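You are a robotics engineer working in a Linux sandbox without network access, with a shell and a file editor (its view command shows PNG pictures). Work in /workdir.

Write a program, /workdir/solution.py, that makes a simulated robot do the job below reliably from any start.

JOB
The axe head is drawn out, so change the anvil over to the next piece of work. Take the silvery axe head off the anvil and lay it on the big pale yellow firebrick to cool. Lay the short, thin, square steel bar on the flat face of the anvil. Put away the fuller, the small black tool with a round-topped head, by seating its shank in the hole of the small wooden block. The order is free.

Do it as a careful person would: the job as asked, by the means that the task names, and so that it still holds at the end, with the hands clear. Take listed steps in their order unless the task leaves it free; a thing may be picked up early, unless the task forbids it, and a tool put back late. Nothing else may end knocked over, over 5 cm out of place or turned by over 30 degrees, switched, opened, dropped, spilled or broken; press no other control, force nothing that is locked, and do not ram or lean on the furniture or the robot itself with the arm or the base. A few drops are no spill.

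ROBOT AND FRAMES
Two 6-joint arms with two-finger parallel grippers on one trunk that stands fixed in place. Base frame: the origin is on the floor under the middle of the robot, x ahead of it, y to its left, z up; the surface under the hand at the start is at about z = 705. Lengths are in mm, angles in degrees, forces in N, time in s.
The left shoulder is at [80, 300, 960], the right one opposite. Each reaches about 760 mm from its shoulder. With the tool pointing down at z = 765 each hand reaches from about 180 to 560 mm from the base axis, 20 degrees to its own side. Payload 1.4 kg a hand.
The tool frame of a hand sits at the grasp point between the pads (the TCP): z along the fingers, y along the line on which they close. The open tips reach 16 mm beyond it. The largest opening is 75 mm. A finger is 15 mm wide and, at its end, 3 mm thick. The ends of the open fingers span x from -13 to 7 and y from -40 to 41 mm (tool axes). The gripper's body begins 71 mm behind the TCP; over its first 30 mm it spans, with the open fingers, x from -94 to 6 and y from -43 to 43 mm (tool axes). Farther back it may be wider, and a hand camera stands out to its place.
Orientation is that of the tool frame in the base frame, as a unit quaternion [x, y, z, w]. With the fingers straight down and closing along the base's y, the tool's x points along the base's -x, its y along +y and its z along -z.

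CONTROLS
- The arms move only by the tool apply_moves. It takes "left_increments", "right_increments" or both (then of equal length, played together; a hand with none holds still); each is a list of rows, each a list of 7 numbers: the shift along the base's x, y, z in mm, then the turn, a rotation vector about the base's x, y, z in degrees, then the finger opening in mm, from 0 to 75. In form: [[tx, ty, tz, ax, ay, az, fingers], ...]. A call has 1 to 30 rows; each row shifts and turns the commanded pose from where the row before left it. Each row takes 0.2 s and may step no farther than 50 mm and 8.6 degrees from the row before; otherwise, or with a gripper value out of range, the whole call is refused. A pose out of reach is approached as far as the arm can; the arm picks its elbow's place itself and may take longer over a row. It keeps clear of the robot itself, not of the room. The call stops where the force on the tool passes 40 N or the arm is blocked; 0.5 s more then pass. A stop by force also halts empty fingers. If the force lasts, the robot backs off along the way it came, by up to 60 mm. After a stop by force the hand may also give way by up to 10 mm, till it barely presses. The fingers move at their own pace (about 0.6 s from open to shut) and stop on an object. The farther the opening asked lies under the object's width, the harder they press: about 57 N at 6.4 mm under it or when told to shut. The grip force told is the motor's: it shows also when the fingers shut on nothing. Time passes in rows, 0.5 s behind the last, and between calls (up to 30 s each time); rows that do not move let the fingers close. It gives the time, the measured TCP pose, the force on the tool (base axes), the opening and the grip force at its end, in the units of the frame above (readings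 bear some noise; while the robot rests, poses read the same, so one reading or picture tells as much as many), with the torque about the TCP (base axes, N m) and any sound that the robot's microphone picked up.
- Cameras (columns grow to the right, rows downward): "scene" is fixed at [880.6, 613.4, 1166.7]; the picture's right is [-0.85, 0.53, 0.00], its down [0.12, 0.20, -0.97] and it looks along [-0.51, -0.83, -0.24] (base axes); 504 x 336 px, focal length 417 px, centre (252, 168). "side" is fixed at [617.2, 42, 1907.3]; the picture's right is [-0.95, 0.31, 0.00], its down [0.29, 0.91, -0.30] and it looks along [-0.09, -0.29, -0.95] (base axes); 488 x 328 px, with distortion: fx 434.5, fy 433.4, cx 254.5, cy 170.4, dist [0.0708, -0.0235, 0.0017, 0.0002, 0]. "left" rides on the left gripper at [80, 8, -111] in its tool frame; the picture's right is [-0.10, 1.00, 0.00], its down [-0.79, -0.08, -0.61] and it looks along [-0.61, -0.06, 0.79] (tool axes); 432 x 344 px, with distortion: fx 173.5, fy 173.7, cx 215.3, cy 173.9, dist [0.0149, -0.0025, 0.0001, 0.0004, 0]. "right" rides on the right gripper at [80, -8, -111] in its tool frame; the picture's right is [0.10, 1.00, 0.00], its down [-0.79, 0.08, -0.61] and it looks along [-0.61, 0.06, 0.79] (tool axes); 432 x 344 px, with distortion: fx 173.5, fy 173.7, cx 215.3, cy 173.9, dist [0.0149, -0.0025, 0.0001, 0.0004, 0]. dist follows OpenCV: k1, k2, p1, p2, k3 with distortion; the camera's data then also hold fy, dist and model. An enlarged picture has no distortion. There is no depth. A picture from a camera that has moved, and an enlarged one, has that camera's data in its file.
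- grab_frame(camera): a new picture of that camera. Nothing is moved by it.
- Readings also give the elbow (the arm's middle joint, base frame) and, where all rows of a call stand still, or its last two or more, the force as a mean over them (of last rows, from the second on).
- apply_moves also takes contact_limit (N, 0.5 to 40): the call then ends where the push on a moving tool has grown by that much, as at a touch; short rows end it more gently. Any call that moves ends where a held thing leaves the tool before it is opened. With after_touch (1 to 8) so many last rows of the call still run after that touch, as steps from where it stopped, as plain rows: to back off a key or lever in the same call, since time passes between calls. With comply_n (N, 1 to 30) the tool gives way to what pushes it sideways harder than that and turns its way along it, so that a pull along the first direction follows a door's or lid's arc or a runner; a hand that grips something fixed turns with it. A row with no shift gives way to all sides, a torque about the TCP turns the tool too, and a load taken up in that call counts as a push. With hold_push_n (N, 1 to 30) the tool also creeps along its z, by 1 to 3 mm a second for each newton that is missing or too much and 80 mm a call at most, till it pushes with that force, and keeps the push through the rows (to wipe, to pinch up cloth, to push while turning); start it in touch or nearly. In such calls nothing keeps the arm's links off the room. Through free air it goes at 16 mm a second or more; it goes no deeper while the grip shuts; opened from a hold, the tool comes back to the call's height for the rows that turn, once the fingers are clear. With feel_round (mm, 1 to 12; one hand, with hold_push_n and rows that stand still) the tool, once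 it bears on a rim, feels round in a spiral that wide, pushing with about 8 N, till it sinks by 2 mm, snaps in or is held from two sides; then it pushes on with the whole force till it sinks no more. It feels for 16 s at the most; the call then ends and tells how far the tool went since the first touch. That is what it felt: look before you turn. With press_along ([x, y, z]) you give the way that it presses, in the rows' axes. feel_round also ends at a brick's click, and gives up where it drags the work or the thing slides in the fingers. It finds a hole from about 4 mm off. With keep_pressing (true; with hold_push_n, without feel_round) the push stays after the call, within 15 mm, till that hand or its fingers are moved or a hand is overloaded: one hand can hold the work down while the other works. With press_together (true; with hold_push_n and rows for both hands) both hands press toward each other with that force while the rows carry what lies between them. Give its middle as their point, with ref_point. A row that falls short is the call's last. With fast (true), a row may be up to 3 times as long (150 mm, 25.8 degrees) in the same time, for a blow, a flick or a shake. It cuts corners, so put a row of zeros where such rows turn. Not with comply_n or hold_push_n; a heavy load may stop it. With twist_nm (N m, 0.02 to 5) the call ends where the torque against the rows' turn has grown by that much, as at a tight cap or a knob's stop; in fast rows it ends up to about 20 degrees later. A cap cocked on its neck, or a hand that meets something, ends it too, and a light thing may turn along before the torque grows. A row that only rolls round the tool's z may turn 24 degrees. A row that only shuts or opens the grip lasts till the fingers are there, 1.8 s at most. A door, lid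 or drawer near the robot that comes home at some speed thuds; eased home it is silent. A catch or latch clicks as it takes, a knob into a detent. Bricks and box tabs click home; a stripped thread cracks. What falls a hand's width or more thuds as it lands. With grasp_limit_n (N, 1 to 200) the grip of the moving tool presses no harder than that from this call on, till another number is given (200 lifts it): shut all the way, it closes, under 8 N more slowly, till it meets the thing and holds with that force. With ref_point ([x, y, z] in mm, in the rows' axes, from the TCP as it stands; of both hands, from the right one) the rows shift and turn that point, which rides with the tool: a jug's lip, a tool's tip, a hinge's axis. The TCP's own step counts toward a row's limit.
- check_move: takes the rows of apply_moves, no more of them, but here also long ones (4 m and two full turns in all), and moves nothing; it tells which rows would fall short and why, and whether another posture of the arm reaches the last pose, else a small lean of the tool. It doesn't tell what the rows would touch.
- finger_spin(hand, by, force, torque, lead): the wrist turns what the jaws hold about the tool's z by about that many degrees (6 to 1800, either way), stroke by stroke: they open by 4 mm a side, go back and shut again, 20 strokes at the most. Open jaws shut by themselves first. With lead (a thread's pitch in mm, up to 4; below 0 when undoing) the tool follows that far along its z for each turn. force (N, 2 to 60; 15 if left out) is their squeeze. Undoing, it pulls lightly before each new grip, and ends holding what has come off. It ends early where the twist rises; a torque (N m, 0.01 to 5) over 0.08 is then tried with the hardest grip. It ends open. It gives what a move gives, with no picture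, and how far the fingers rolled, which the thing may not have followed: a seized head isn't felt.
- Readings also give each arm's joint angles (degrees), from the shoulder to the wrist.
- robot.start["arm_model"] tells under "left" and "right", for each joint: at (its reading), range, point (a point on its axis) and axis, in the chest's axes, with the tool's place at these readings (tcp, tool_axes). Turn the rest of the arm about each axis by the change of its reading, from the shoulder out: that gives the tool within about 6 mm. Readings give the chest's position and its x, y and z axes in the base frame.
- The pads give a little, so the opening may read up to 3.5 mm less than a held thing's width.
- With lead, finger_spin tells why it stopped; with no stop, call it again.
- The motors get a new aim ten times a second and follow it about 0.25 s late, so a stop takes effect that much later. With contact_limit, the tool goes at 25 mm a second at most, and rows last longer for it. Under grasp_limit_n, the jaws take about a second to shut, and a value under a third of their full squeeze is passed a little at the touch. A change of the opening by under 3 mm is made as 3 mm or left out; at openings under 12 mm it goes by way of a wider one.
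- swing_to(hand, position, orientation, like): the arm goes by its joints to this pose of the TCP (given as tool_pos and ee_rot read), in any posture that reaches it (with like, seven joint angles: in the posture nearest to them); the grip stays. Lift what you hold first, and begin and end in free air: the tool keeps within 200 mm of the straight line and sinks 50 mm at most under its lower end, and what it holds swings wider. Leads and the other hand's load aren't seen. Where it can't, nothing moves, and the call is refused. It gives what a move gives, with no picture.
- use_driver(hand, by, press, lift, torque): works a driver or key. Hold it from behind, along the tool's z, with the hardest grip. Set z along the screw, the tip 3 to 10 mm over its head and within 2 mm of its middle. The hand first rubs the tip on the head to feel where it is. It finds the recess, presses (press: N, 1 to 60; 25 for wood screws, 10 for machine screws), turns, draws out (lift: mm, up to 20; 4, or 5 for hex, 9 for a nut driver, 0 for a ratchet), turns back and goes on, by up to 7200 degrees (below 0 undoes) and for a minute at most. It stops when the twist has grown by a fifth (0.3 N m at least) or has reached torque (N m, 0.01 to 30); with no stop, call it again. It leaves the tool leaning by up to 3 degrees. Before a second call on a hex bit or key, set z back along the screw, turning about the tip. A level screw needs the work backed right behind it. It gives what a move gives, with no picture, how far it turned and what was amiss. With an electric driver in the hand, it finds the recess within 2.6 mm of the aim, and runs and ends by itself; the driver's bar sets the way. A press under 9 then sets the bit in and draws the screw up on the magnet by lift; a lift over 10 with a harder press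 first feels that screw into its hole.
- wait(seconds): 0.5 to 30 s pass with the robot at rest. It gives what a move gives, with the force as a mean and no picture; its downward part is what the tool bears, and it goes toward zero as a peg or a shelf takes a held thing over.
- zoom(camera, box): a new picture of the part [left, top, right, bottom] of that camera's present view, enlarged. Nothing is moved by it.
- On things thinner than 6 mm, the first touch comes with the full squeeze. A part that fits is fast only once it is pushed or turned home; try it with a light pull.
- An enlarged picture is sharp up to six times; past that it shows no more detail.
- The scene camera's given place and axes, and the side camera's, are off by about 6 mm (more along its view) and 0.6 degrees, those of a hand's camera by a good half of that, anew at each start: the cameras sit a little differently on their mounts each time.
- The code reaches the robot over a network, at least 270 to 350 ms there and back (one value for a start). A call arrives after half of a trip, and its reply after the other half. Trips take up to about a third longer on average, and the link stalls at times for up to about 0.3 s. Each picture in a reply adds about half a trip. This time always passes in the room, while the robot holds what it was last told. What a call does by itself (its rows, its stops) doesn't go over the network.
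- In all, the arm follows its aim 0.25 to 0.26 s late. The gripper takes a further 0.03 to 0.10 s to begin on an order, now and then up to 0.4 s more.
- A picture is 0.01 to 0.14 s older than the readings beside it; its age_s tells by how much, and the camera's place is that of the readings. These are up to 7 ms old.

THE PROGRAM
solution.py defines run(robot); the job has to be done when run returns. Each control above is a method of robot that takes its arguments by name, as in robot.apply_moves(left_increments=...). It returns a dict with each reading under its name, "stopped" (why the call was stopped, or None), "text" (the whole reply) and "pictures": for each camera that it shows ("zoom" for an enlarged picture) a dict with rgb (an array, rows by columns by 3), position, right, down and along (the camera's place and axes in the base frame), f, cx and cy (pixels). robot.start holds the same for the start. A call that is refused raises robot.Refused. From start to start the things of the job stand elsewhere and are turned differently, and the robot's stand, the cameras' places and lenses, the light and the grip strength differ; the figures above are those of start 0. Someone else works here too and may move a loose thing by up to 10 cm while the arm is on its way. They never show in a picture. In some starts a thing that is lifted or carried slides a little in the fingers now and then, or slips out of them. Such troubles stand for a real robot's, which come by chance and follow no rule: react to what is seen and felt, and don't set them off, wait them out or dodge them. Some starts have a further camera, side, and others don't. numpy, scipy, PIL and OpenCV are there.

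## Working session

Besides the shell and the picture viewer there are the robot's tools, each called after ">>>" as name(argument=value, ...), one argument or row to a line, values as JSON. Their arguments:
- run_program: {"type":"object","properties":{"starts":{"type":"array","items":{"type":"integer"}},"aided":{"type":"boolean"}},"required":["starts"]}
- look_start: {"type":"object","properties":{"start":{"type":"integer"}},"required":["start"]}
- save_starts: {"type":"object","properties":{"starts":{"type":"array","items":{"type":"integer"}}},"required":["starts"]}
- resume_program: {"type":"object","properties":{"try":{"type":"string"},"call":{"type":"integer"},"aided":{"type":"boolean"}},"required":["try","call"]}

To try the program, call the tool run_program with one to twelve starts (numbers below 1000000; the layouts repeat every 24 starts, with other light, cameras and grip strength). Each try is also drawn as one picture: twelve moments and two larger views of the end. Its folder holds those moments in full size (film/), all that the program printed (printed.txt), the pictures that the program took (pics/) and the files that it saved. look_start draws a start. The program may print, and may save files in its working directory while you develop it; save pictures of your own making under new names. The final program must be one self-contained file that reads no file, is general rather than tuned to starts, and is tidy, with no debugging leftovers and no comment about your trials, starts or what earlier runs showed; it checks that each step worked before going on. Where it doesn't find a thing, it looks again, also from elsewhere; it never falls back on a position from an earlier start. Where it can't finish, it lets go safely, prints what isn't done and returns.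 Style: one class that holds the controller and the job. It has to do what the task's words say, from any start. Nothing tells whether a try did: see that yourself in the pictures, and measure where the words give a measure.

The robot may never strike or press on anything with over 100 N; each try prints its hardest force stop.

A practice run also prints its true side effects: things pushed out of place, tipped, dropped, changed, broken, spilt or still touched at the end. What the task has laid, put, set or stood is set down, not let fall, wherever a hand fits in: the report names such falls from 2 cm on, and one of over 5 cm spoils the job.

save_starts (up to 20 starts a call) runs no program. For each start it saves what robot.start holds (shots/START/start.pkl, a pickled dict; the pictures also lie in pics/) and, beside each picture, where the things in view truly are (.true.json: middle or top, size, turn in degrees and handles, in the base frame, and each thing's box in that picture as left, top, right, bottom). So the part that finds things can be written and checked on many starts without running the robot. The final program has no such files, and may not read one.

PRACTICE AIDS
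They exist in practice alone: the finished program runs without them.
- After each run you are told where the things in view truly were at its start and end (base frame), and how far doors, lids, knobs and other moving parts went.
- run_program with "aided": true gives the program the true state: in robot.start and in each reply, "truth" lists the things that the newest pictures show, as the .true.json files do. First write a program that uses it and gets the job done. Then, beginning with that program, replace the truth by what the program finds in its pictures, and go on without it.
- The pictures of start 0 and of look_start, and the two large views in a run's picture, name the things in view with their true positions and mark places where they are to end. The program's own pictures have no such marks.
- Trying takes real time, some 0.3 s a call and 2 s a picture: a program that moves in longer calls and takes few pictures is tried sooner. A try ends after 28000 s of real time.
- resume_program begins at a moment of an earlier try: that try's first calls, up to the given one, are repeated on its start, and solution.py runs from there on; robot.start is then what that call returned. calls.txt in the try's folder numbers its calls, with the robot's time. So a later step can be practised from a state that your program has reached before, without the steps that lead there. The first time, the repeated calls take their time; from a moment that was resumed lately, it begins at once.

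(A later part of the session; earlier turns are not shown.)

```bash
cd /workdir && ls && wc -l src/*.py dev.py && cat src/g_job.py
```

```text
__pycache__
b.txt
b1.py
b1_after.txt
b1_before.txt
c1.py
c2.py
cand.pkl
cand0.pkl
cand1.pkl
d1.py
d2.py
d3.py
d4.py
d5.py
data.py
dev.py
e1.py
e2.py
e3.py
ed.py
errmodel.py
exp1.py
exp2.py
exp3.py
exp4.py
exp5.py
f1.py
g1.py
geo.py
h1.py
h10.py
h11.py
h12.py
h2.py
h3.py
h4.py
h5.py
h6.py
h7.py
h8.py
h9.py
harness.py
held.pkl
k1.py
kin.py
ld.py
lib0.py
lv.py
m1.py
m2.py
m3.py
m4.py
m5.py
m6.py
mk.sh
mont.py
o0.txt
o1.txt
o_bar.txt
o_ful.txt
p1.py
p2.py
p3.py
pics
probe.py
pv.py
r1.py
runs
sfm.py
shots
sl.sh
solution.py
src
start0
t1.py
t2.py
t_cal.py
tab.txt
v1.py
  183 src/a_kin.py
  194 src/b_cal.py
   82 src/c_fit.py
   98 src/d_things.py
  139 src/e_find.py
   90 src/f_plan.py
  620 src/g_job.py
   39 dev.py
 1445 total


# ---------------------------------------------------------------- the controller and the job

class AnvilChange:
    def __init__(self, robot):
        self.robot = robot
        self.arms = [arm_from(robot.start, hand) for hand in ("right", "left")]
        self.note(robot.start)
        for arm in self.arms:
            arm.error, arm.stations, arm.survey = ERROR_GUESS.copy(), [], []
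            arm.pairs, arm.links = np.zeros((0, 2, 3)), np.zeros((0, 2), int)
            arm.actual, arm.aim, arm.opening, arm.load, arm.thing = corrected(arm), arm.read, 75.0, 0.0, None
            arm.picture = robot.start["pictures"][arm.name]
            arm.mount = inverse(arm.read) @ reported_camera(arm.picture)
            arm.bench, arm.parked, arm.adrift = None, True, False
        self.things = {name: Record(name=name, shape=shape, frame=None, touched=False, misses=[]) for name, shape in KINDS.items()}
        self.brick, self.block, self.anvil, self.tub, self.tin, self.axe, self.bar, self.fuller = self.things.values()
        self.unknown, self.checked = None, False

    def others(self, thing=None):
        """The things that rest in known places, but for one."""
        return [t for t in self.things.values() if t is not thing and t.frame is not None]

    # ------------------------------------------------------------ moving

    def note(self, reply):
        for arm in self.arms:
            arm.q = np.array(reply[arm.name + "_joint angles"])[JOINTS]
            arm.read = forward(arm, arm.q)[0]
            arm.gap = reply[arm.name + "_finger_gap"]

    def joints(self, arm):
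        """The joint angles as they are, for the calibrated arm."""
        return arm.q + sag(arm, arm.q, arm.load)

    def tool(self, arm):
        return forward(arm.actual, self.joints(arm))[0]

    def send(self, arm, aims, rest=1, **options):
        """Play commanded poses, one to a row, and rest; tells whether they ran to the end."""
        rows = []
        for aim in aims:
            for step in between(arm.aim, aim, 48, 8.4):
                rows.append([*(step - arm.aim)[:3, 3], *turn_between(arm.aim, step), arm.opening])
                arm.aim = step
        rows = np.array(rows + [[0] * 6 + [arm.opening]] * rest, float).tolist()
        for first in range(0, len(rows), 30):
            reply = self.robot.apply_moves(**{arm.name + "_increments": rows[first:first + 30]}, **options)
            self.note(reply)
            if reply["stopped"] or "out of reach" in reply["text"]:
                if "robot's body" in reply["text"]:
                    self.robot.apply_moves(**{arm.name + "_increments": [[8, 0, 8, 0, 0, 0, arm.opening]] * 3})
                self.note(self.robot.wait(seconds=1))
                arm.load *= arm.gap >= EMPTY
                arm.aim, arm.adrift = commands_for(arm, self.joints(arm), arm.load), True
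                return False
        return True

    def follow(self, arm, knots, pace, shake=False, load=None):
        """Move through joint angles at about a pace (mm a row), easing in and out.

        The commands make up for the load, which may change on the way.  A small shake that dies
        away at the end frees the joints from their friction.
        """
        knots = np.array([self.joints(arm), *knots])
        marks = np.cumsum([0, *np.linalg.norm(np.diff(knots, axis=0) * JOINT_LEVER, axis=1) + 1e-6])
        count = int(marks[-1] / pace * 1.4) + (2 if load is None else 6)
        swing = np.concatenate([np.full(count, 1.9), np.linspace(2.3, 0.3, 15), [0]]) if shake else np.zeros(count)
        share = (1 - np.cos(np.pi * np.minimum(np.arange(1, len(swing) + 1) / count, 1))) / 2
        path = np.column_stack([np.interp(share * marks[-1], marks, joint) for joint in knots.T])
        loads = np.interp(share, (0, 1), (arm.load, arm.load if load is None else load))
        path += np.outer(swing * (-1) ** np.arange(len(swing)), FRICTION_LAG)
        arm.load = loads[-1]
        return self.send(arm, commands_for(arm, path, loads))

    def line(self, arm, start, goal):
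        return joints_for(arm, between(start, goal, 10, 3))

    def slide(self, arm, goal, pace=8.0, **options):
        return self.follow(arm, self.line(arm, self.tool(arm), goal), pace, **options)

    def settle(self, arm, goal, within):
        """Bring the tool to a pose in free air; tells whether it got there without touching anything.

        What the tool still misses the pose by is put down to the command.
        """
        goal = forward(arm.actual, joints_for(arm, goal[None])[0])[0]
        for _ in range(5):
            if not self.slide(arm, goal, shake=True):
                return False
            miss = np.concatenate([(self.tool(arm) - goal)[:3, 3], turn_between(goal, self.tool(arm))])
            self.say("   miss", arm.adrift, miss)
            if np.linalg.norm(miss[:3]) > TOUCH and not arm.adrift:
                arm.adrift = True
                return False
            arm.aim, arm.adrift = nudged(arm.aim, np.clip(miss, -20, 20) * (0.9 if arm.adrift else 0.7)), False
            if np.linalg.norm(miss / [1, 1, 1, 2, 2, 2]) < within:
                break
        return True

    def extent(self, arm, tools):
        """Points that span the hand, and what it holds, at tool poses."""
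        points = hand_points(arm, tools, max(arm.gap, arm.opening), arm.gap)
        if arm.thing:
            held = arm.thing.shape.middles[::3]
            points = np.concatenate([points, placed(tools[:, None] @ arm.held, held)], axis=1)
        return points

    def leeway(self, arm, tools):
        points = self.extent(arm, tools)
        return np.minimum(room_at(self.others(), points), clearance(self.unknown, points)).min(1)

    def side_step(self, arm):
        """The nearest pose at the tool's height from which it can rise without catching on anything."""
        points, rooms = self.extent(arm, self.tool(arm)[None])[0], []
        steps = sorted(grid((-60, -60), (61, 61), 15).reshape(-1, 3), key=np.linalg.norm)
        for step in steps:
            way = np.array([step / 2 + 10 * Z, *(step + np.outer(range(10, 260, 12), Z))])
            rooms.append(room_at(self.others(), points + way[:, None]).min())
            if rooms[-1] > 8:
                break
        return pose(steps[np.argmax(rooms)]) @ self.tool(arm)

    def travel(self, arm, goal):
        """Go to a pose by the lowest way that clears everything: up, across and down."""
        for other in self.arms:
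            if other is not arm and not other.parked:
                self.park(other)
        aside, arm.parked, ways = self.side_step(arm), False, []
        if np.abs(aside - self.tool(arm)).max() > 1:
            self.say("   side step", (aside - self.tool(arm))[:3, 3])
            self.slide(arm, pose(10 * Z) @ aside, shake=True)
        for level in BENCH_Z + np.arange(60 if self.unknown is not None else 310, 361, 25):
            up, over = (pose(max(level - p[2, 3], 0) * Z) @ p for p in (aside, goal))
            cruise = np.linspace(*joints_for(arm, np.array([up, over])), 25)
            ways.append((np.inf if self.unknown is None else self.leeway(arm, forward(arm.actual, cruise)[0]).min(), up, cruise, over))
            if ways[-1][0] > 30:
                break
        _, up, cruise, over = max(ways, key=lambda way: way[0])
        if arm.adrift and not (self.slide(arm, up, 20) and self.settle(arm, up, 4)):
            return False
        knots = [*self.line(arm, self.tool(arm), up), *cruise, *self.line(arm, over, goal)]
        return self.follow(arm, knots, 25 if arm.thing else 40)

    def perch(self, arm, heading, radius, height, lean, roll=0):
        """A pose high over the bench; heading and roll count toward the robot's middle."""
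        inward = -np.sign(arm.base[1])
        place = arm.base * (X + Y) + turned(spin(Z, heading * inward), radius * X) + (BENCH_Z + height) * Z
        return hand_pose(place, heading * inward, lean, roll * inward)

    def park(self, arm):
        self.travel(arm, self.perch(arm, -15, 300, 350, 10))
        arm.parked = True

    def fingers(self, arm, opening):
        arm.opening = opening
        self.send(arm, [], rest=4)

    # ------------------------------------------------------------ looking

    def camera(self, arm, mount):
        return self.tool(arm) @ mount @ pose(arm.error[12:15], arm.error[15:])

    def carried(self, arm):
        """The pose of the held thing."""
        return self.tool(arm) @ arm.held

    def look(self, arm, at=None, width=None):
        """A view from the arm at rest, enlarged to show a width around a place if one is given."""
        for _ in range(4):
            if at is None:
                reply = self.robot.grab_frame(camera=arm.name)
            else:
                wide = view_from(arm.picture, self.camera(arm, arm.mount))
                size = np.array(wide.rgb.shape[1::-1])
                half = size / 2 * np.clip(width * wide.f / max(placed(inverse(wide.pose), at)[2], 50) / size[1], 1 / 6, 1)
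                middle = np.clip(project(wide, at), half, size - half)
                reply = self.robot.zoom(camera=arm.name, box=[int(v) for v in (*(middle - half), *(middle + half))])
            picture, = reply["pictures"].values()
            if np.linalg.norm(placed(arm.read, arm.mount[:3, 3]) - picture["position"]) < 1.5:
                break
            self.note(self.robot.wait(seconds=0.6))
        mount = inverse(arm.read) @ reported_camera(picture)
        view = view_from(picture, self.camera(arm, mount))
        view.clear = view.past_hand = clear_of(view, hand_solids(arm.gap), self.tool(arm))
        if arm.thing:
            view.clear = view.clear * clear_of(view, arm.thing.shape.body, self.carried(arm))
        view.bench, view.q, view.mount, view.load = arm.bench, arm.q, mount, arm.load
        return view

    def link(self, arm, view, gate):
        """Add a view to those that calibrate the arm."""
        view.rays, view.marks = find_features(view)
        view.slack = np.zeros(6)
        for index, other in enumerate(arm.stations):
            pairs = match_features(other, view, gate)
            arm.pairs = np.concatenate([arm.pairs, pairs])
            arm.links = np.concatenate([arm.links, np.tile([index, len(arm.stations)], (len(pairs), 1))])
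        arm.stations.append(view)
        return view

    def survey(self, arm):
        """Look over the bench from above, and calibrate the arm on what is seen."""
        arm.survey = []
        for stand in SURVEY:
            self.travel(arm, self.perch(arm, *stand))
            arm.survey.append(self.link(arm, self.look(arm), 0.1 if arm.bench is None else 0.02))
        calibrate(arm, (0.04, 0.02, 0.01, 0.006, 0.004, 0.003, 0.002, 0.002, 0.0015, 0.0015))
        arm.bench = bench_tone(arm.survey)
        for view in arm.survey:
            view.bench = arm.bench

    def inspect(self, arm, place, width):
        """Enlarged views of a place from two sides."""
        if not arm.survey:
            self.survey(arm)
        bearing = angle_about(Z, X, place - arm.base) * -np.sign(arm.base[1])
        for side in (-9, 9):
            stands = np.array([self.perch(arm, np.clip(bearing + side, -35, 70), *stand)
                               for stand in product(range(280, 500, 25), (270, 320), range(0, 60, 5))])
            local = placed(inverse(stands @ arm.mount), place)
            costs = np.abs(local[:, 1] / np.maximum(local[:, 2], 1) + 0.35) + np.abs(np.linalg.norm(local, axis=1) - 300) / 400
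            costs += 9 * (joint_margins(arm, stands)[0].min(1) < 4) + 9 * (self.leeway(arm, stands) < 45)
            self.travel(arm, stands[costs.argmin()])
            view = self.link(arm, self.look(arm, place, width), 0.015)
            calibrate(arm, (0.004, 0.002, 0.0015))
            yield view

    # ------------------------------------------------------------ finding

    def in_reach(self, points):
        distance = np.min([np.linalg.norm(points - arm.base, axis=-1) for arm in self.arms], axis=0)
        return (distance < 760) & (np.linalg.norm(points[..., :2], axis=-1) > 200)

    def floors(self, thing, near, comb):
        """Where a thing may rest, around a place or anywhere in reach; comb tries the bench whatever its colour."""
        points = grid(MAP_LOW, MAP_HIGH, 4.0) if near is None else grid(near - 240, near + 240, 4.0)
        allowed = self.in_reach(points + BENCH_Z * Z) & (near is None or np.linalg.norm((points - near)[..., :2], axis=-1) < 170)
        floors = []
        if thing.touched or thing is not self.axe or near is not None:
            bench = points + (BENCH_Z + thing.shape.level) * Z
            places = [(place, 0) for place in bench[6::18, 6::18][allowed[6::18, 6::18]] if comb]
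            floors.append((bench, allowed, thing.shape.rests, places))
        for stand in (self.brick, self.anvil) if thing.touched else ():
            top = placed(stand.frame, stand.shape.middle + stand.shape.size[2] / 2 * Z)
            outside = np.abs(placed(inverse(stand.frame), points) - stand.shape.middle) - stand.shape.size / 2
            floors.append((points + top[2] * Z, allowed & (outside[..., :2].max(-1) < 30), thing.shape.rests, []))
        if thing is self.axe:  # it has the anvil's colour, and its eye may hang over the edge
            places = [(placed(self.anvil.frame, (x, y, 0)), 0) for x in range(-160, 90, 55) for y in (-25, 25)]
            floors.append((points + places[0][0][2] * Z, allowed, [pose(-thing.shape.middle * (X + Y))], places))
        floors = [(points, allowed & (room_at(self.others(thing), points + 6 * Z) > 0), *more) for points, allowed, *more in floors]
        return [floor for floor in floors if floor[1].any()]

    def sightings(self, thing, views, near=None, comb=False):
        """Fits of a thing to some views, the best first."""
        fits = search(thing.shape, views, self.floors(thing, near, comb), self.others(thing), 4)
        if near is not None and thing.frame is not None:
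            fits += fits_from(thing.shape, [(thing.frame, 1.05)], views, shifts_within(12), RESTING, self.others(thing))[:1]
        for fit in fits:
            fit.middle = placed(fit.frame, thing.shape.middle)
< truncated lines 352-437 >
...     """The poses in which a thing may be let go for good, and what each costs."""
        if thing is self.axe:
            top = self.brick.frame @ pose(self.brick.shape.size[2] * Z)
            goals = [(top @ spin(Z, yaw + end) @ pose(along * X) @ rest, abs(yaw) / 15 + abs(along) / 25)
                     for end, yaw, along, rest in product((0, 180), range(-20, 21, 10), (-24, -12, 0, 12, 24), thing.shape.rests)]
        elif thing is self.bar:
            goals = [(self.anvil.frame @ pose(across * Y + (6 + 38 * np.tan(np.radians(abs(tilt)))) * Z, yaw * Z) @ spin(Y, tilt),
                      (tilt / 7) ** 2 / 2 + abs(across) / 12)
                     for yaw, tilt, across in product(range(0, 360, 10), range(-15, 16, 3), (-10, 0, 10))]
        else:
            goals = [(self.block.frame @ pose((BLOCK_TOP - SHANK + short) * Z, yaw * Z), short / 8)
                     for yaw, short in product(range(0, 360, 90), (0, 4, 8, 12))]
        return map(np.array, zip(*goals))

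    def stops(self, thing):
        """Poses on free spots of the bench where a thing may be laid down for a new grip, and their costs."""
        points = grid(MAP_LOW, MAP_HIGH, MAP_STEP, BENCH_Z)
        free = (room_at(self.others(thing), points + 10 * Z) > 8) & (self.unknown < BENCH_Z + 12)
        room = np.minimum(ndimage.distance_transform_edt(free) * MAP_STEP, 80 + thing.shape.size[0] / 2)
        spots = [points.reshape(-1, 3)[np.argmax(4 * room - np.linalg.norm(points - [x, y, BENCH_Z], axis=-1))]
                 for x, y in ((400, 0), (380, -150))]
        stops = [(pose(spot, yaw * Z) @ rest @ spin(Z, flip), 2.0 * (thing is self.fuller and i == 0))
                 for spot, yaw, (i, rest), flip in product(spots, range(0, 360, 30), enumerate(thing.shape.lays), (0, 180))]
        return map(np.array, zip(*stops))

    def goal_costs(self, arm, thing, grasps):
        """The goals, and what each costs with each grasp; the fuller's shank has to be seen well from above."""
        goals, extras = self.goals(thing)
        extras[room_at(self.others(thing), placed(goals, thing.shape.middle)) < -2] = np.inf
        costs = extras[:, None] + self.strain(arm, thing, goals[:, None] @ grasps)
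        if thing is self.fuller:
            elevation = np.degrees(np.arcsin(unit(placed(grasps, arm.mount[:3, 3]))[:, 2]))
            costs += np.minimum(((elevation - 48) / 20) ** 2, 6)
        return goals, costs

    def strain(self, arm, thing, tools):
        return awkwardness(arm, tools, thing.shape, self.others(thing), self.unknown)

    def plan(self, thing):
        """The arm and grasp of the cheapest way to a goal, and what the way on from each stop costs."""
        shape, (stops, extras) = thing.shape, self.stops(thing)
        effort = REGRASP + shape.costs + np.array([[0 if arm.survey else 2] for arm in self.arms])
        approaches = shape.skews[:, None] @ shape.grasps
        tools = thing.frame @ approaches
        picks = effort[:, None] + shape.skew_costs[:, None] + [self.strain(arm, thing, tools) for arm in self.arms]
        for arm, missed in thing.misses:
            apart = np.linalg.norm(turn_between(missed, tools), axis=-1) + np.linalg.norm((tools - missed)[..., :3, 3], axis=-1) / 2
            picks[int(arm is self.arms[1])] += 3 * np.exp(-(apart / 20) ** 2)
        direct = best = np.array([self.goal_costs(arm, thing, shape.grasps)[1].min(0) for arm in self.arms])
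        onward = np.full(len(stops), np.inf)
        if (picks + direct[:, None]).min() > 2 * REGRASP + 2:
            via = np.array([self.strain(arm, thing, stops[:, None] @ shape.grasps) for arm in self.arms])
            for _ in range(3):
                onward = extras + (via + (effort + best)[:, None]).min((0, 2))
                best = np.minimum(direct, (via + onward[:, None]).min(1))
        costs = picks + best[:, None]
        if np.isinf(costs.min()):
            return None
        hand, skew, grasp = np.unravel_index(costs.argmin(), costs.shape)
        return Record(arm=self.arms[hand], approach=approaches[skew, grasp], grasp=shape.grasps[grasp], width=shape.widths[grasp],
                      cost=costs.min(),
                      stops=stops, onward=np.minimum(onward, 50 + extras))

    def destination(self, step, aside):
        """The cheapest pose in which the held thing can be let go, and whether that is a goal or a stop."""
        arm, grasp = step.arm, inverse(step.arm.held)
        goals, costs = self.goal_costs(arm, arm.thing, grasp[None])
        frames = np.concatenate([goals, step.stops])
        costs = np.concatenate([costs[:, 0] + 100 * aside, step.onward + self.strain(arm, arm.thing, step.stops @ grasp)])
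        costs += np.linalg.norm(turn_between(self.carried(arm), frames), axis=1) / 90
        costs += np.linalg.norm((self.carried(arm) - frames)[:, :2, 3], axis=1) / 400
        self.report("goal", arm.thing, Record(frame=frames[costs.argmin()], score=costs.min()), [])
        return frames[costs.argmin()], costs.argmin() < len(goals)

    # ------------------------------------------------------------ handling

    def let_go(self, arm, opening):
        """Open the fingers without a jerk and draw them back."""
        arm.thing, arm.load = None, 0.0
        self.slide(arm, self.tool(arm))
        self.fingers(arm, opening)
        self.slide(arm, backed_off(self.tool(arm)), 10)

    def reach_for(self, thing, step, trusted):
        """Bring the open fingers round a thing that close looks show, or that is trusted to be there."""
        arm, width = step.arm, thing.shape.size.max() + 70
        if not arm.survey:
            self.survey(arm)
        arm.opening, stand_off = thing.shape.opening, backed_off(thing.frame @ step.approach)
        if not (self.travel(arm, stand_off) and self.settle(arm, stand_off, 4)):
            return False
        if not (self.recognise(thing, self.look(arm, middle_of(thing), width), 12) or trusted):
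            return False
        tool, thing.touched = thing.frame @ step.approach, True
        self.slide(arm, tool @ pose(-22 * Z))
        self.slide(arm, pose(-6 * (thing is self.bar) * Z) @ tool, shake=True)
        self.say("   arrive", (self.tool(arm) - tool)[:3, 3])
        arrived = np.linalg.norm((self.tool(arm) - tool)[:3, 3]) < TOUCH
        trusted |= unit(self.camera(arm, arm.mount)[:3, 3] - middle_of(thing))[2] < 0.25  # a grazing look shows too little
        if not (arrived and (self.recognise(thing, self.look(arm, middle_of(thing), 1.3 * width), 4) or trusted)):
            self.let_go(arm, arm.opening)
            return False
        if thing is self.bar:  # narrowed fingers get further down on a thin thing
            self.fingers(arm, 24)
            self.slide(arm, pose(-7 * Z) @ tool, shake=True)
        return True

    def pick(self, thing, step):
        """Grasp and lift the thing between the fingers."""
        arm = step.arm
        self.report("grasp", thing, Record(frame=self.tool(arm) @ inverse(step.approach), score=0), [])
        arm.held = inverse(step.grasp)
        arm.held[[0, 2], 3] = (inverse(self.tool(arm)) @ thing.frame)[[0, 2], 3]
        self.fingers(arm, 0)
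        if abs(arm.gap - step.width) > 0.3 * step.width + 2:
            return self.let_go(arm, thing.shape.opening)
        arm.thing, thing.frame = thing, None
        self.slide(arm, self.tool(arm), load=thing.shape.kg)
        self.slide(arm, pose(LIFT * Z) @ self.tool(arm), 6)

    def below(self, arm):
        """The pose in which the held thing would come to rest straight below the hand."""
        frames = pose(np.outer(range(0, -500, -4), Z)) @ self.carried(arm)
        return frames[np.argmax(room_at(self.others(), placed(frames[:, None], arm.thing.shape.middles)).min(1) < 2)]

    def holds(self, arm):
        """Whether the thing is still in the hand; one that has slipped out is thought to lie below it."""
        if arm.thing and arm.gap < EMPTY:
            arm.thing.frame = self.below(arm)
            self.let_go(arm, arm.thing.shape.opening)
        return arm.thing is not None

    def release(self, arm):
        """Give the held thing's weight to what it rests on, and let it go."""
        if self.holds(arm):
            self.slide(arm, pose(-6 * Z) @ self.tool(arm), 3, load=0.0)
            arm.thing.frame = self.carried(arm)
            self.report("laid", arm.thing, Record(frame=arm.thing.frame, score=0), [])
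            self.let_go(arm, arm.thing.shape.opening)

    def carry(self, arm, frame, within=None):
        """Bring the held thing to a pose in free air; tells whether it got there."""
        goal = frame @ inverse(arm.held)
        return self.travel(arm, goal) and (within is None or self.settle(arm, goal, within)) and arm.gap >= EMPTY

    def put(self, step):
        """Set the held thing down at a goal, or else at a stop, and let it go."""
        arm, thing = step.arm, step.arm.thing
        stand = {"axe": self.brick, "fuller": self.block}.get(thing.name)
        for attempt in range(7):
            if not self.holds(arm):
                return
            self.refit_held(arm)
            goal, final = self.destination(step, attempt > 3)
            if not self.carry(arm, pose(OVERLOOK * Z) @ goal):
                continue
            if final and stand and not self.recognise(stand, self.look(arm, middle_of(stand), stand.shape.size[0] + 90), 12):
                self.find(stand, [arm])
                if attempt < 2:
                    continue
            self.refit_held(arm)
            goal, final = self.destination(step, attempt > 3)
            if (self.seat if final and thing is self.fuller else self.lay)(arm, goal):
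                return self.release(arm)

    def lay(self, arm, goal):
        """Lower the held thing till the arm is felt to stay behind; tells whether it rests."""
        if self.carry(arm, pose(22 * Z) @ goal, 3):
            for depth in range(8, 60, 8):
                aim = pose(-depth * Z) @ goal @ inverse(arm.held)
                moved = self.slide(arm, aim, 3, shake=True)
                self.say("   lag", depth, (self.tool(arm) - aim)[:3, 3])
                if not moved or (self.tool(arm) - aim)[2, 3] > 4:
                    return True
        return False

    def sight_shank(self, arm):
        """Where the end of the fuller's shank is seen to be, from the mouth of the block's hole."""
        view = self.look(arm, placed(self.block.frame, (BLOCK_TOP + 10) * Z), 130)
        self.refit_held(arm, view)
        view.clear = view.past_hand * clear_of(view, self.fuller.shape.body, self.carried(arm))
        self.recognise(self.block, view, 4)
        return self.carried(arm)[:3, 3] - placed(self.block.frame, BLOCK_TOP * Z)

    def seat(self, arm, goal):
        """Line the shank up with the hole by sight and lower it in; tells whether it went in.

        Pressed on the rim, the shank slides outward from the shoulder, so it comes down a little short of the hole.
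        """
        seated = inverse(self.block.frame) @ goal
        outward = unit((goal[:3, 3] - arm.base) * (X + Y))
        axes = np.array([outward, np.cross(Z, outward), Z])

        def tool_for(end):
            return pose(end @ axes + (BLOCK_TOP - seated[2, 3]) * Z) @ self.block.frame @ seated @ inverse(arm.held)

        if not self.carry(arm, tool_for([-4, 0, 13]) @ arm.held, 3):
            return False
        for short, aside in ((4, 0), (6, 0), (4, 1.6), (4, -1.6), (7, 3.2), (7, -3.2)):
            for _ in range(4):
                end = axes @ self.sight_shank(arm)
                self.say("   end", end)
                if (np.abs(end - [-short, aside, 5]) < [1.6, 0.8, 3.5]).all():
                    break
                if not self.settle(arm, tool_for([-short, aside, 6]), 0.8):
                    return False
            if not self.slide(arm, tool_for([-2, aside, -14]), 1.5, shake=True):
                return False
            self.say("   depth", axes @ (self.tool(arm) - tool_for([0, 0, 0]))[:3, 3])
            if self.tool(arm)[2, 3] < tool_for([0, 0, -7])[2, 3]:
                self.slide(arm, tool_for([0, 0, seated[2, 3] - BLOCK_TOP]), 4, shake=True)
                self.say("   seated", axes @ (self.tool(arm) - tool_for([0, 0, 0]))[:3, 3])
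                return True
            self.slide(arm, pose(12 * Z) @ self.tool(arm), 4)
        return False

    # ------------------------------------------------------------ the job

    def in_place(self, thing):
        if thing is self.fuller:
            seat = placed(inverse(self.block.frame), thing.frame[:3, 3]) - (BLOCK_TOP - SHANK) * Z
            return np.abs(seat).max() < 9 and thing.frame[2, 2] > 0.98
        stand, leeway = (self.brick, (45, 25)) if thing is self.axe else (self.anvil, (55, 22))
        local = placed(inverse(stand.frame), middle_of(thing))
        return (np.abs(local[:2]) < leeway).all() and 0 < local[2] - stand.shape.corners[:, 2].max() < 25

    def shift(self, thing):
        """Bring a thing to its place; tells whether it is seen there."""
        before = None
        for _ in range(20):
            if thing is self.axe and thing.touched:
                self.find(self.brick, self.arms)
            if not self.find(thing, self.arms):
                return False
            if self.in_place(thing):
                return True
            step = self.plan(thing)
            if step is None:
                return False
            self.report("plan " + step.arm.name, thing, Record(frame=thing.frame @ step.approach, score=step.cost, change=step.approach @ inverse(step.grasp)), [])
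            trusted, before = before is not None and np.linalg.norm(middle_of(thing) - before) < 10, middle_of(thing)
            tool, self.checked = thing.frame @ step.approach, False
            if self.reach_for(thing, step, trusted):
                self.pick(thing, step)
            if self.holds(step.arm):
                self.put(step)
                self.empty(step.arm)
            else:
                thing.misses.append((step.arm, tool))
        return False

    def empty(self, arm):
        """Set down, where it is, whatever the hand still holds."""
        if self.holds(arm):
            self.lay(arm, self.below(arm))
            self.release(arm)

    def run(self):
        """Go through the three things until a round finds nothing more to handle."""
        undone = work = [self.axe, self.bar, self.fuller]
        try:
            for _ in range(3 if self.find_stands() else 0):
                self.checked = True
                undone = [thing for thing in work if not self.shift(thing)]
                if self.checked:
                    break
        except self.robot.Refused as refusal:
            print("The robot refused a call:", refusal)
        for arm in self.arms:
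            self.empty(arm)
            if not arm.parked:
                self.park(arm)
        for thing in undone:
            print(f"Not done: {thing.shape.task}.")
```

```bash
cd /workdir && sed -n 245,345p src/g_job.py
```

```text
        for stand in (self.brick, self.anvil) if thing.touched else ():
            top = placed(stand.frame, stand.shape.middle + stand.shape.size[2] / 2 * Z)
            outside = np.abs(placed(inverse(stand.frame), points) - stand.shape.middle) - stand.shape.size / 2
            floors.append((points + top[2] * Z, allowed & (outside[..., :2].max(-1) < 30), thing.shape.rests, []))
        if thing is self.axe:  # it has the anvil's colour, and its eye may hang over the edge
            places = [(placed(self.anvil.frame, (x, y, 0)), 0) for x in range(-160, 90, 55) for y in (-25, 25)]
            floors.append((points + places[0][0][2] * Z, allowed, [pose(-thing.shape.middle * (X + Y))], places))
        floors = [(points, allowed & (room_at(self.others(thing), points + 6 * Z) > 0), *more) for points, allowed, *more in floors]
        return [floor for floor in floors if floor[1].any()]

    def sightings(self, thing, views, near=None, comb=False):
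        """Fits of a thing to some views, the best first."""
        fits = search(thing.shape, views, self.floors(thing, near, comb), self.others(thing), 4)
        if near is not None and thing.frame is not None:
            fits += fits_from(thing.shape, [(thing.frame, 1.05)], views, shifts_within(12), RESTING, self.others(thing))[:1]
        for fit in fits:
            fit.middle = placed(fit.frame, thing.shape.middle)
            if thing is self.axe and fit.middle[2] > BENCH_Z + 150 and abs(fit.frame[:3, 0] @ self.anvil.frame[:3, 0]) > 0.9:
                fit.score *= 0.7  # the anvil's own edges look like an axe head that lies along it
        fits = [fit for fit in fits if self.in_reach(fit.middle) and room_at(self.others(thing), fit.middle[None])[0] > -6]
        return sorted(fits, key=lambda fit: np.linalg.norm(fit.middle - views[0].pose[:3, 3]) / 5000 - fit.score)

    def guesses(self, thing, arms):
        """Places to look for a thing: where it was, then where the surveys show something like it."""
        if thing.frame is not None:
            yield middle_of(thing)
        for arm, afresh in product(arms, (False, True)):
            if afresh:
                self.survey(arm)
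            if afresh or arm.survey and not thing.touched:
                yield from (fit.middle for fit in self.sightings(thing, arm.survey)[:3] if fit.score > 0.6 * SURE)

    def examine(self, thing, arms, place, comb=False):
        """The best fit of a thing to close views of a place, and the fits that lie too far aside to be trusted."""
        arm = min(arms, key=lambda arm: np.linalg.norm(place - arm.base) + 300 * (not arm.survey) + 100 * arm.parked)
        views = list(self.inspect(arm, place, 330))
        for combing in (False, True)[:1 + comb]:
            fits = [fit for fit in self.sightings(thing, views, place, combing) if fit.score > 0.6 * SURE]
            for fit in fits[:2]: self.report("find", thing, fit, views)
            best = best_of(fit for fit in fits if np.linalg.norm(fit.middle - place) < 90)
            if best.score > 1.1 * SURE or best_of(fits).score > 1.4 * SURE:
                break
        return best, [fit for fit in fits[:2] if fit.score > best.score]

    def find(self, thing, arms):
        """Look closely for a thing with any of some arms; tells whether it was found."""
        best = best_of([])
        for count, guess in enumerate(self.guesses(thing, arms)):
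            fit, leads = self.examine(thing, arms, guess, thing.touched and count == 0)
            best = best_of([best, fit])
            for lead in leads:
                if lead.score > best.score:
                    best = best_of([best, self.examine(thing, arms, lead.middle)[0]])
            if best.score > 1.1 * SURE:
                break
        if best.score < 0.9 * SURE:
            return False
        sunk = -room_at(self.others(thing), placed(best.frame, thing.shape.corners)).min()
        thing.frame = pose(np.clip(sunk, 0, 10) * Z) @ best.frame
        return True

    def spot(self, thing, arm, least):
        """Give a thing that has no place yet the one that an arm's survey shows; tells whether it has one."""
        for fit in self.sightings(thing, arm.survey)[:1] if thing.frame is None else ():
            self.report("survey", thing, fit, arm.survey)
            if fit.score > least:
                thing.frame = fit.frame
        return thing.frame is not None

    def find_stands(self):
        """Survey till the brick, the block and the anvil are found, and map the bench."""
        for arm in self.arms * 2:
            self.survey(arm)
            if all([self.spot(stand, arm, SURE) for stand in (self.brick, self.block, self.anvil)]):
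                arms = [arm for arm in self.arms if arm.survey]
                for thing in self.things.values():
                    self.spot(thing, min(arms, key=lambda arm: np.linalg.norm(arm.base - middle_of(self.block))), 0.75 * SURE)
                self.unknown = carve([view for arm in arms for view in arm.survey], self.others())
                return True
        return False

    def recognise(self, thing, view, reach):
        """Fit a thing to a close view, within a reach of where it is thought to be; tells whether it is there."""
        spread = np.array([reach, reach, reach, 0.3, 0.3, reach]) / 3
        fit = fits_from(thing.shape, [(thing.frame, 1)], [view], shifts_across(view, reach), spread, self.others(thing))[0]
        self.report("recognise", thing, fit, [view])
        if fit.score > SURE:
            thing.frame = fit.frame
        return fit.score > SURE

    def refit_held(self, arm, view=None):
        """Measure how the thing sits in the fingers."""
        shape, back = arm.thing.shape, inverse(self.tool(arm))
        view = view or self.look(arm, placed(self.carried(arm), shape.middle), shape.size.max() + 60)
        in_hand = Record(**{**vars(view), "pose": back @ view.pose, "clear": view.past_hand})
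        before = arm.held  # DEV
        arm.held = fit_in_hand(shape, arm.held, in_hand, [Record(shape=t.shape, frame=back @ t.frame) for t in self.others()])
        self.report("held", arm.thing, Record(frame=self.carried(arm), score=0, change=arm.held @ inverse(before)), [view])

    # ------------------------------------------------------------ planning
```

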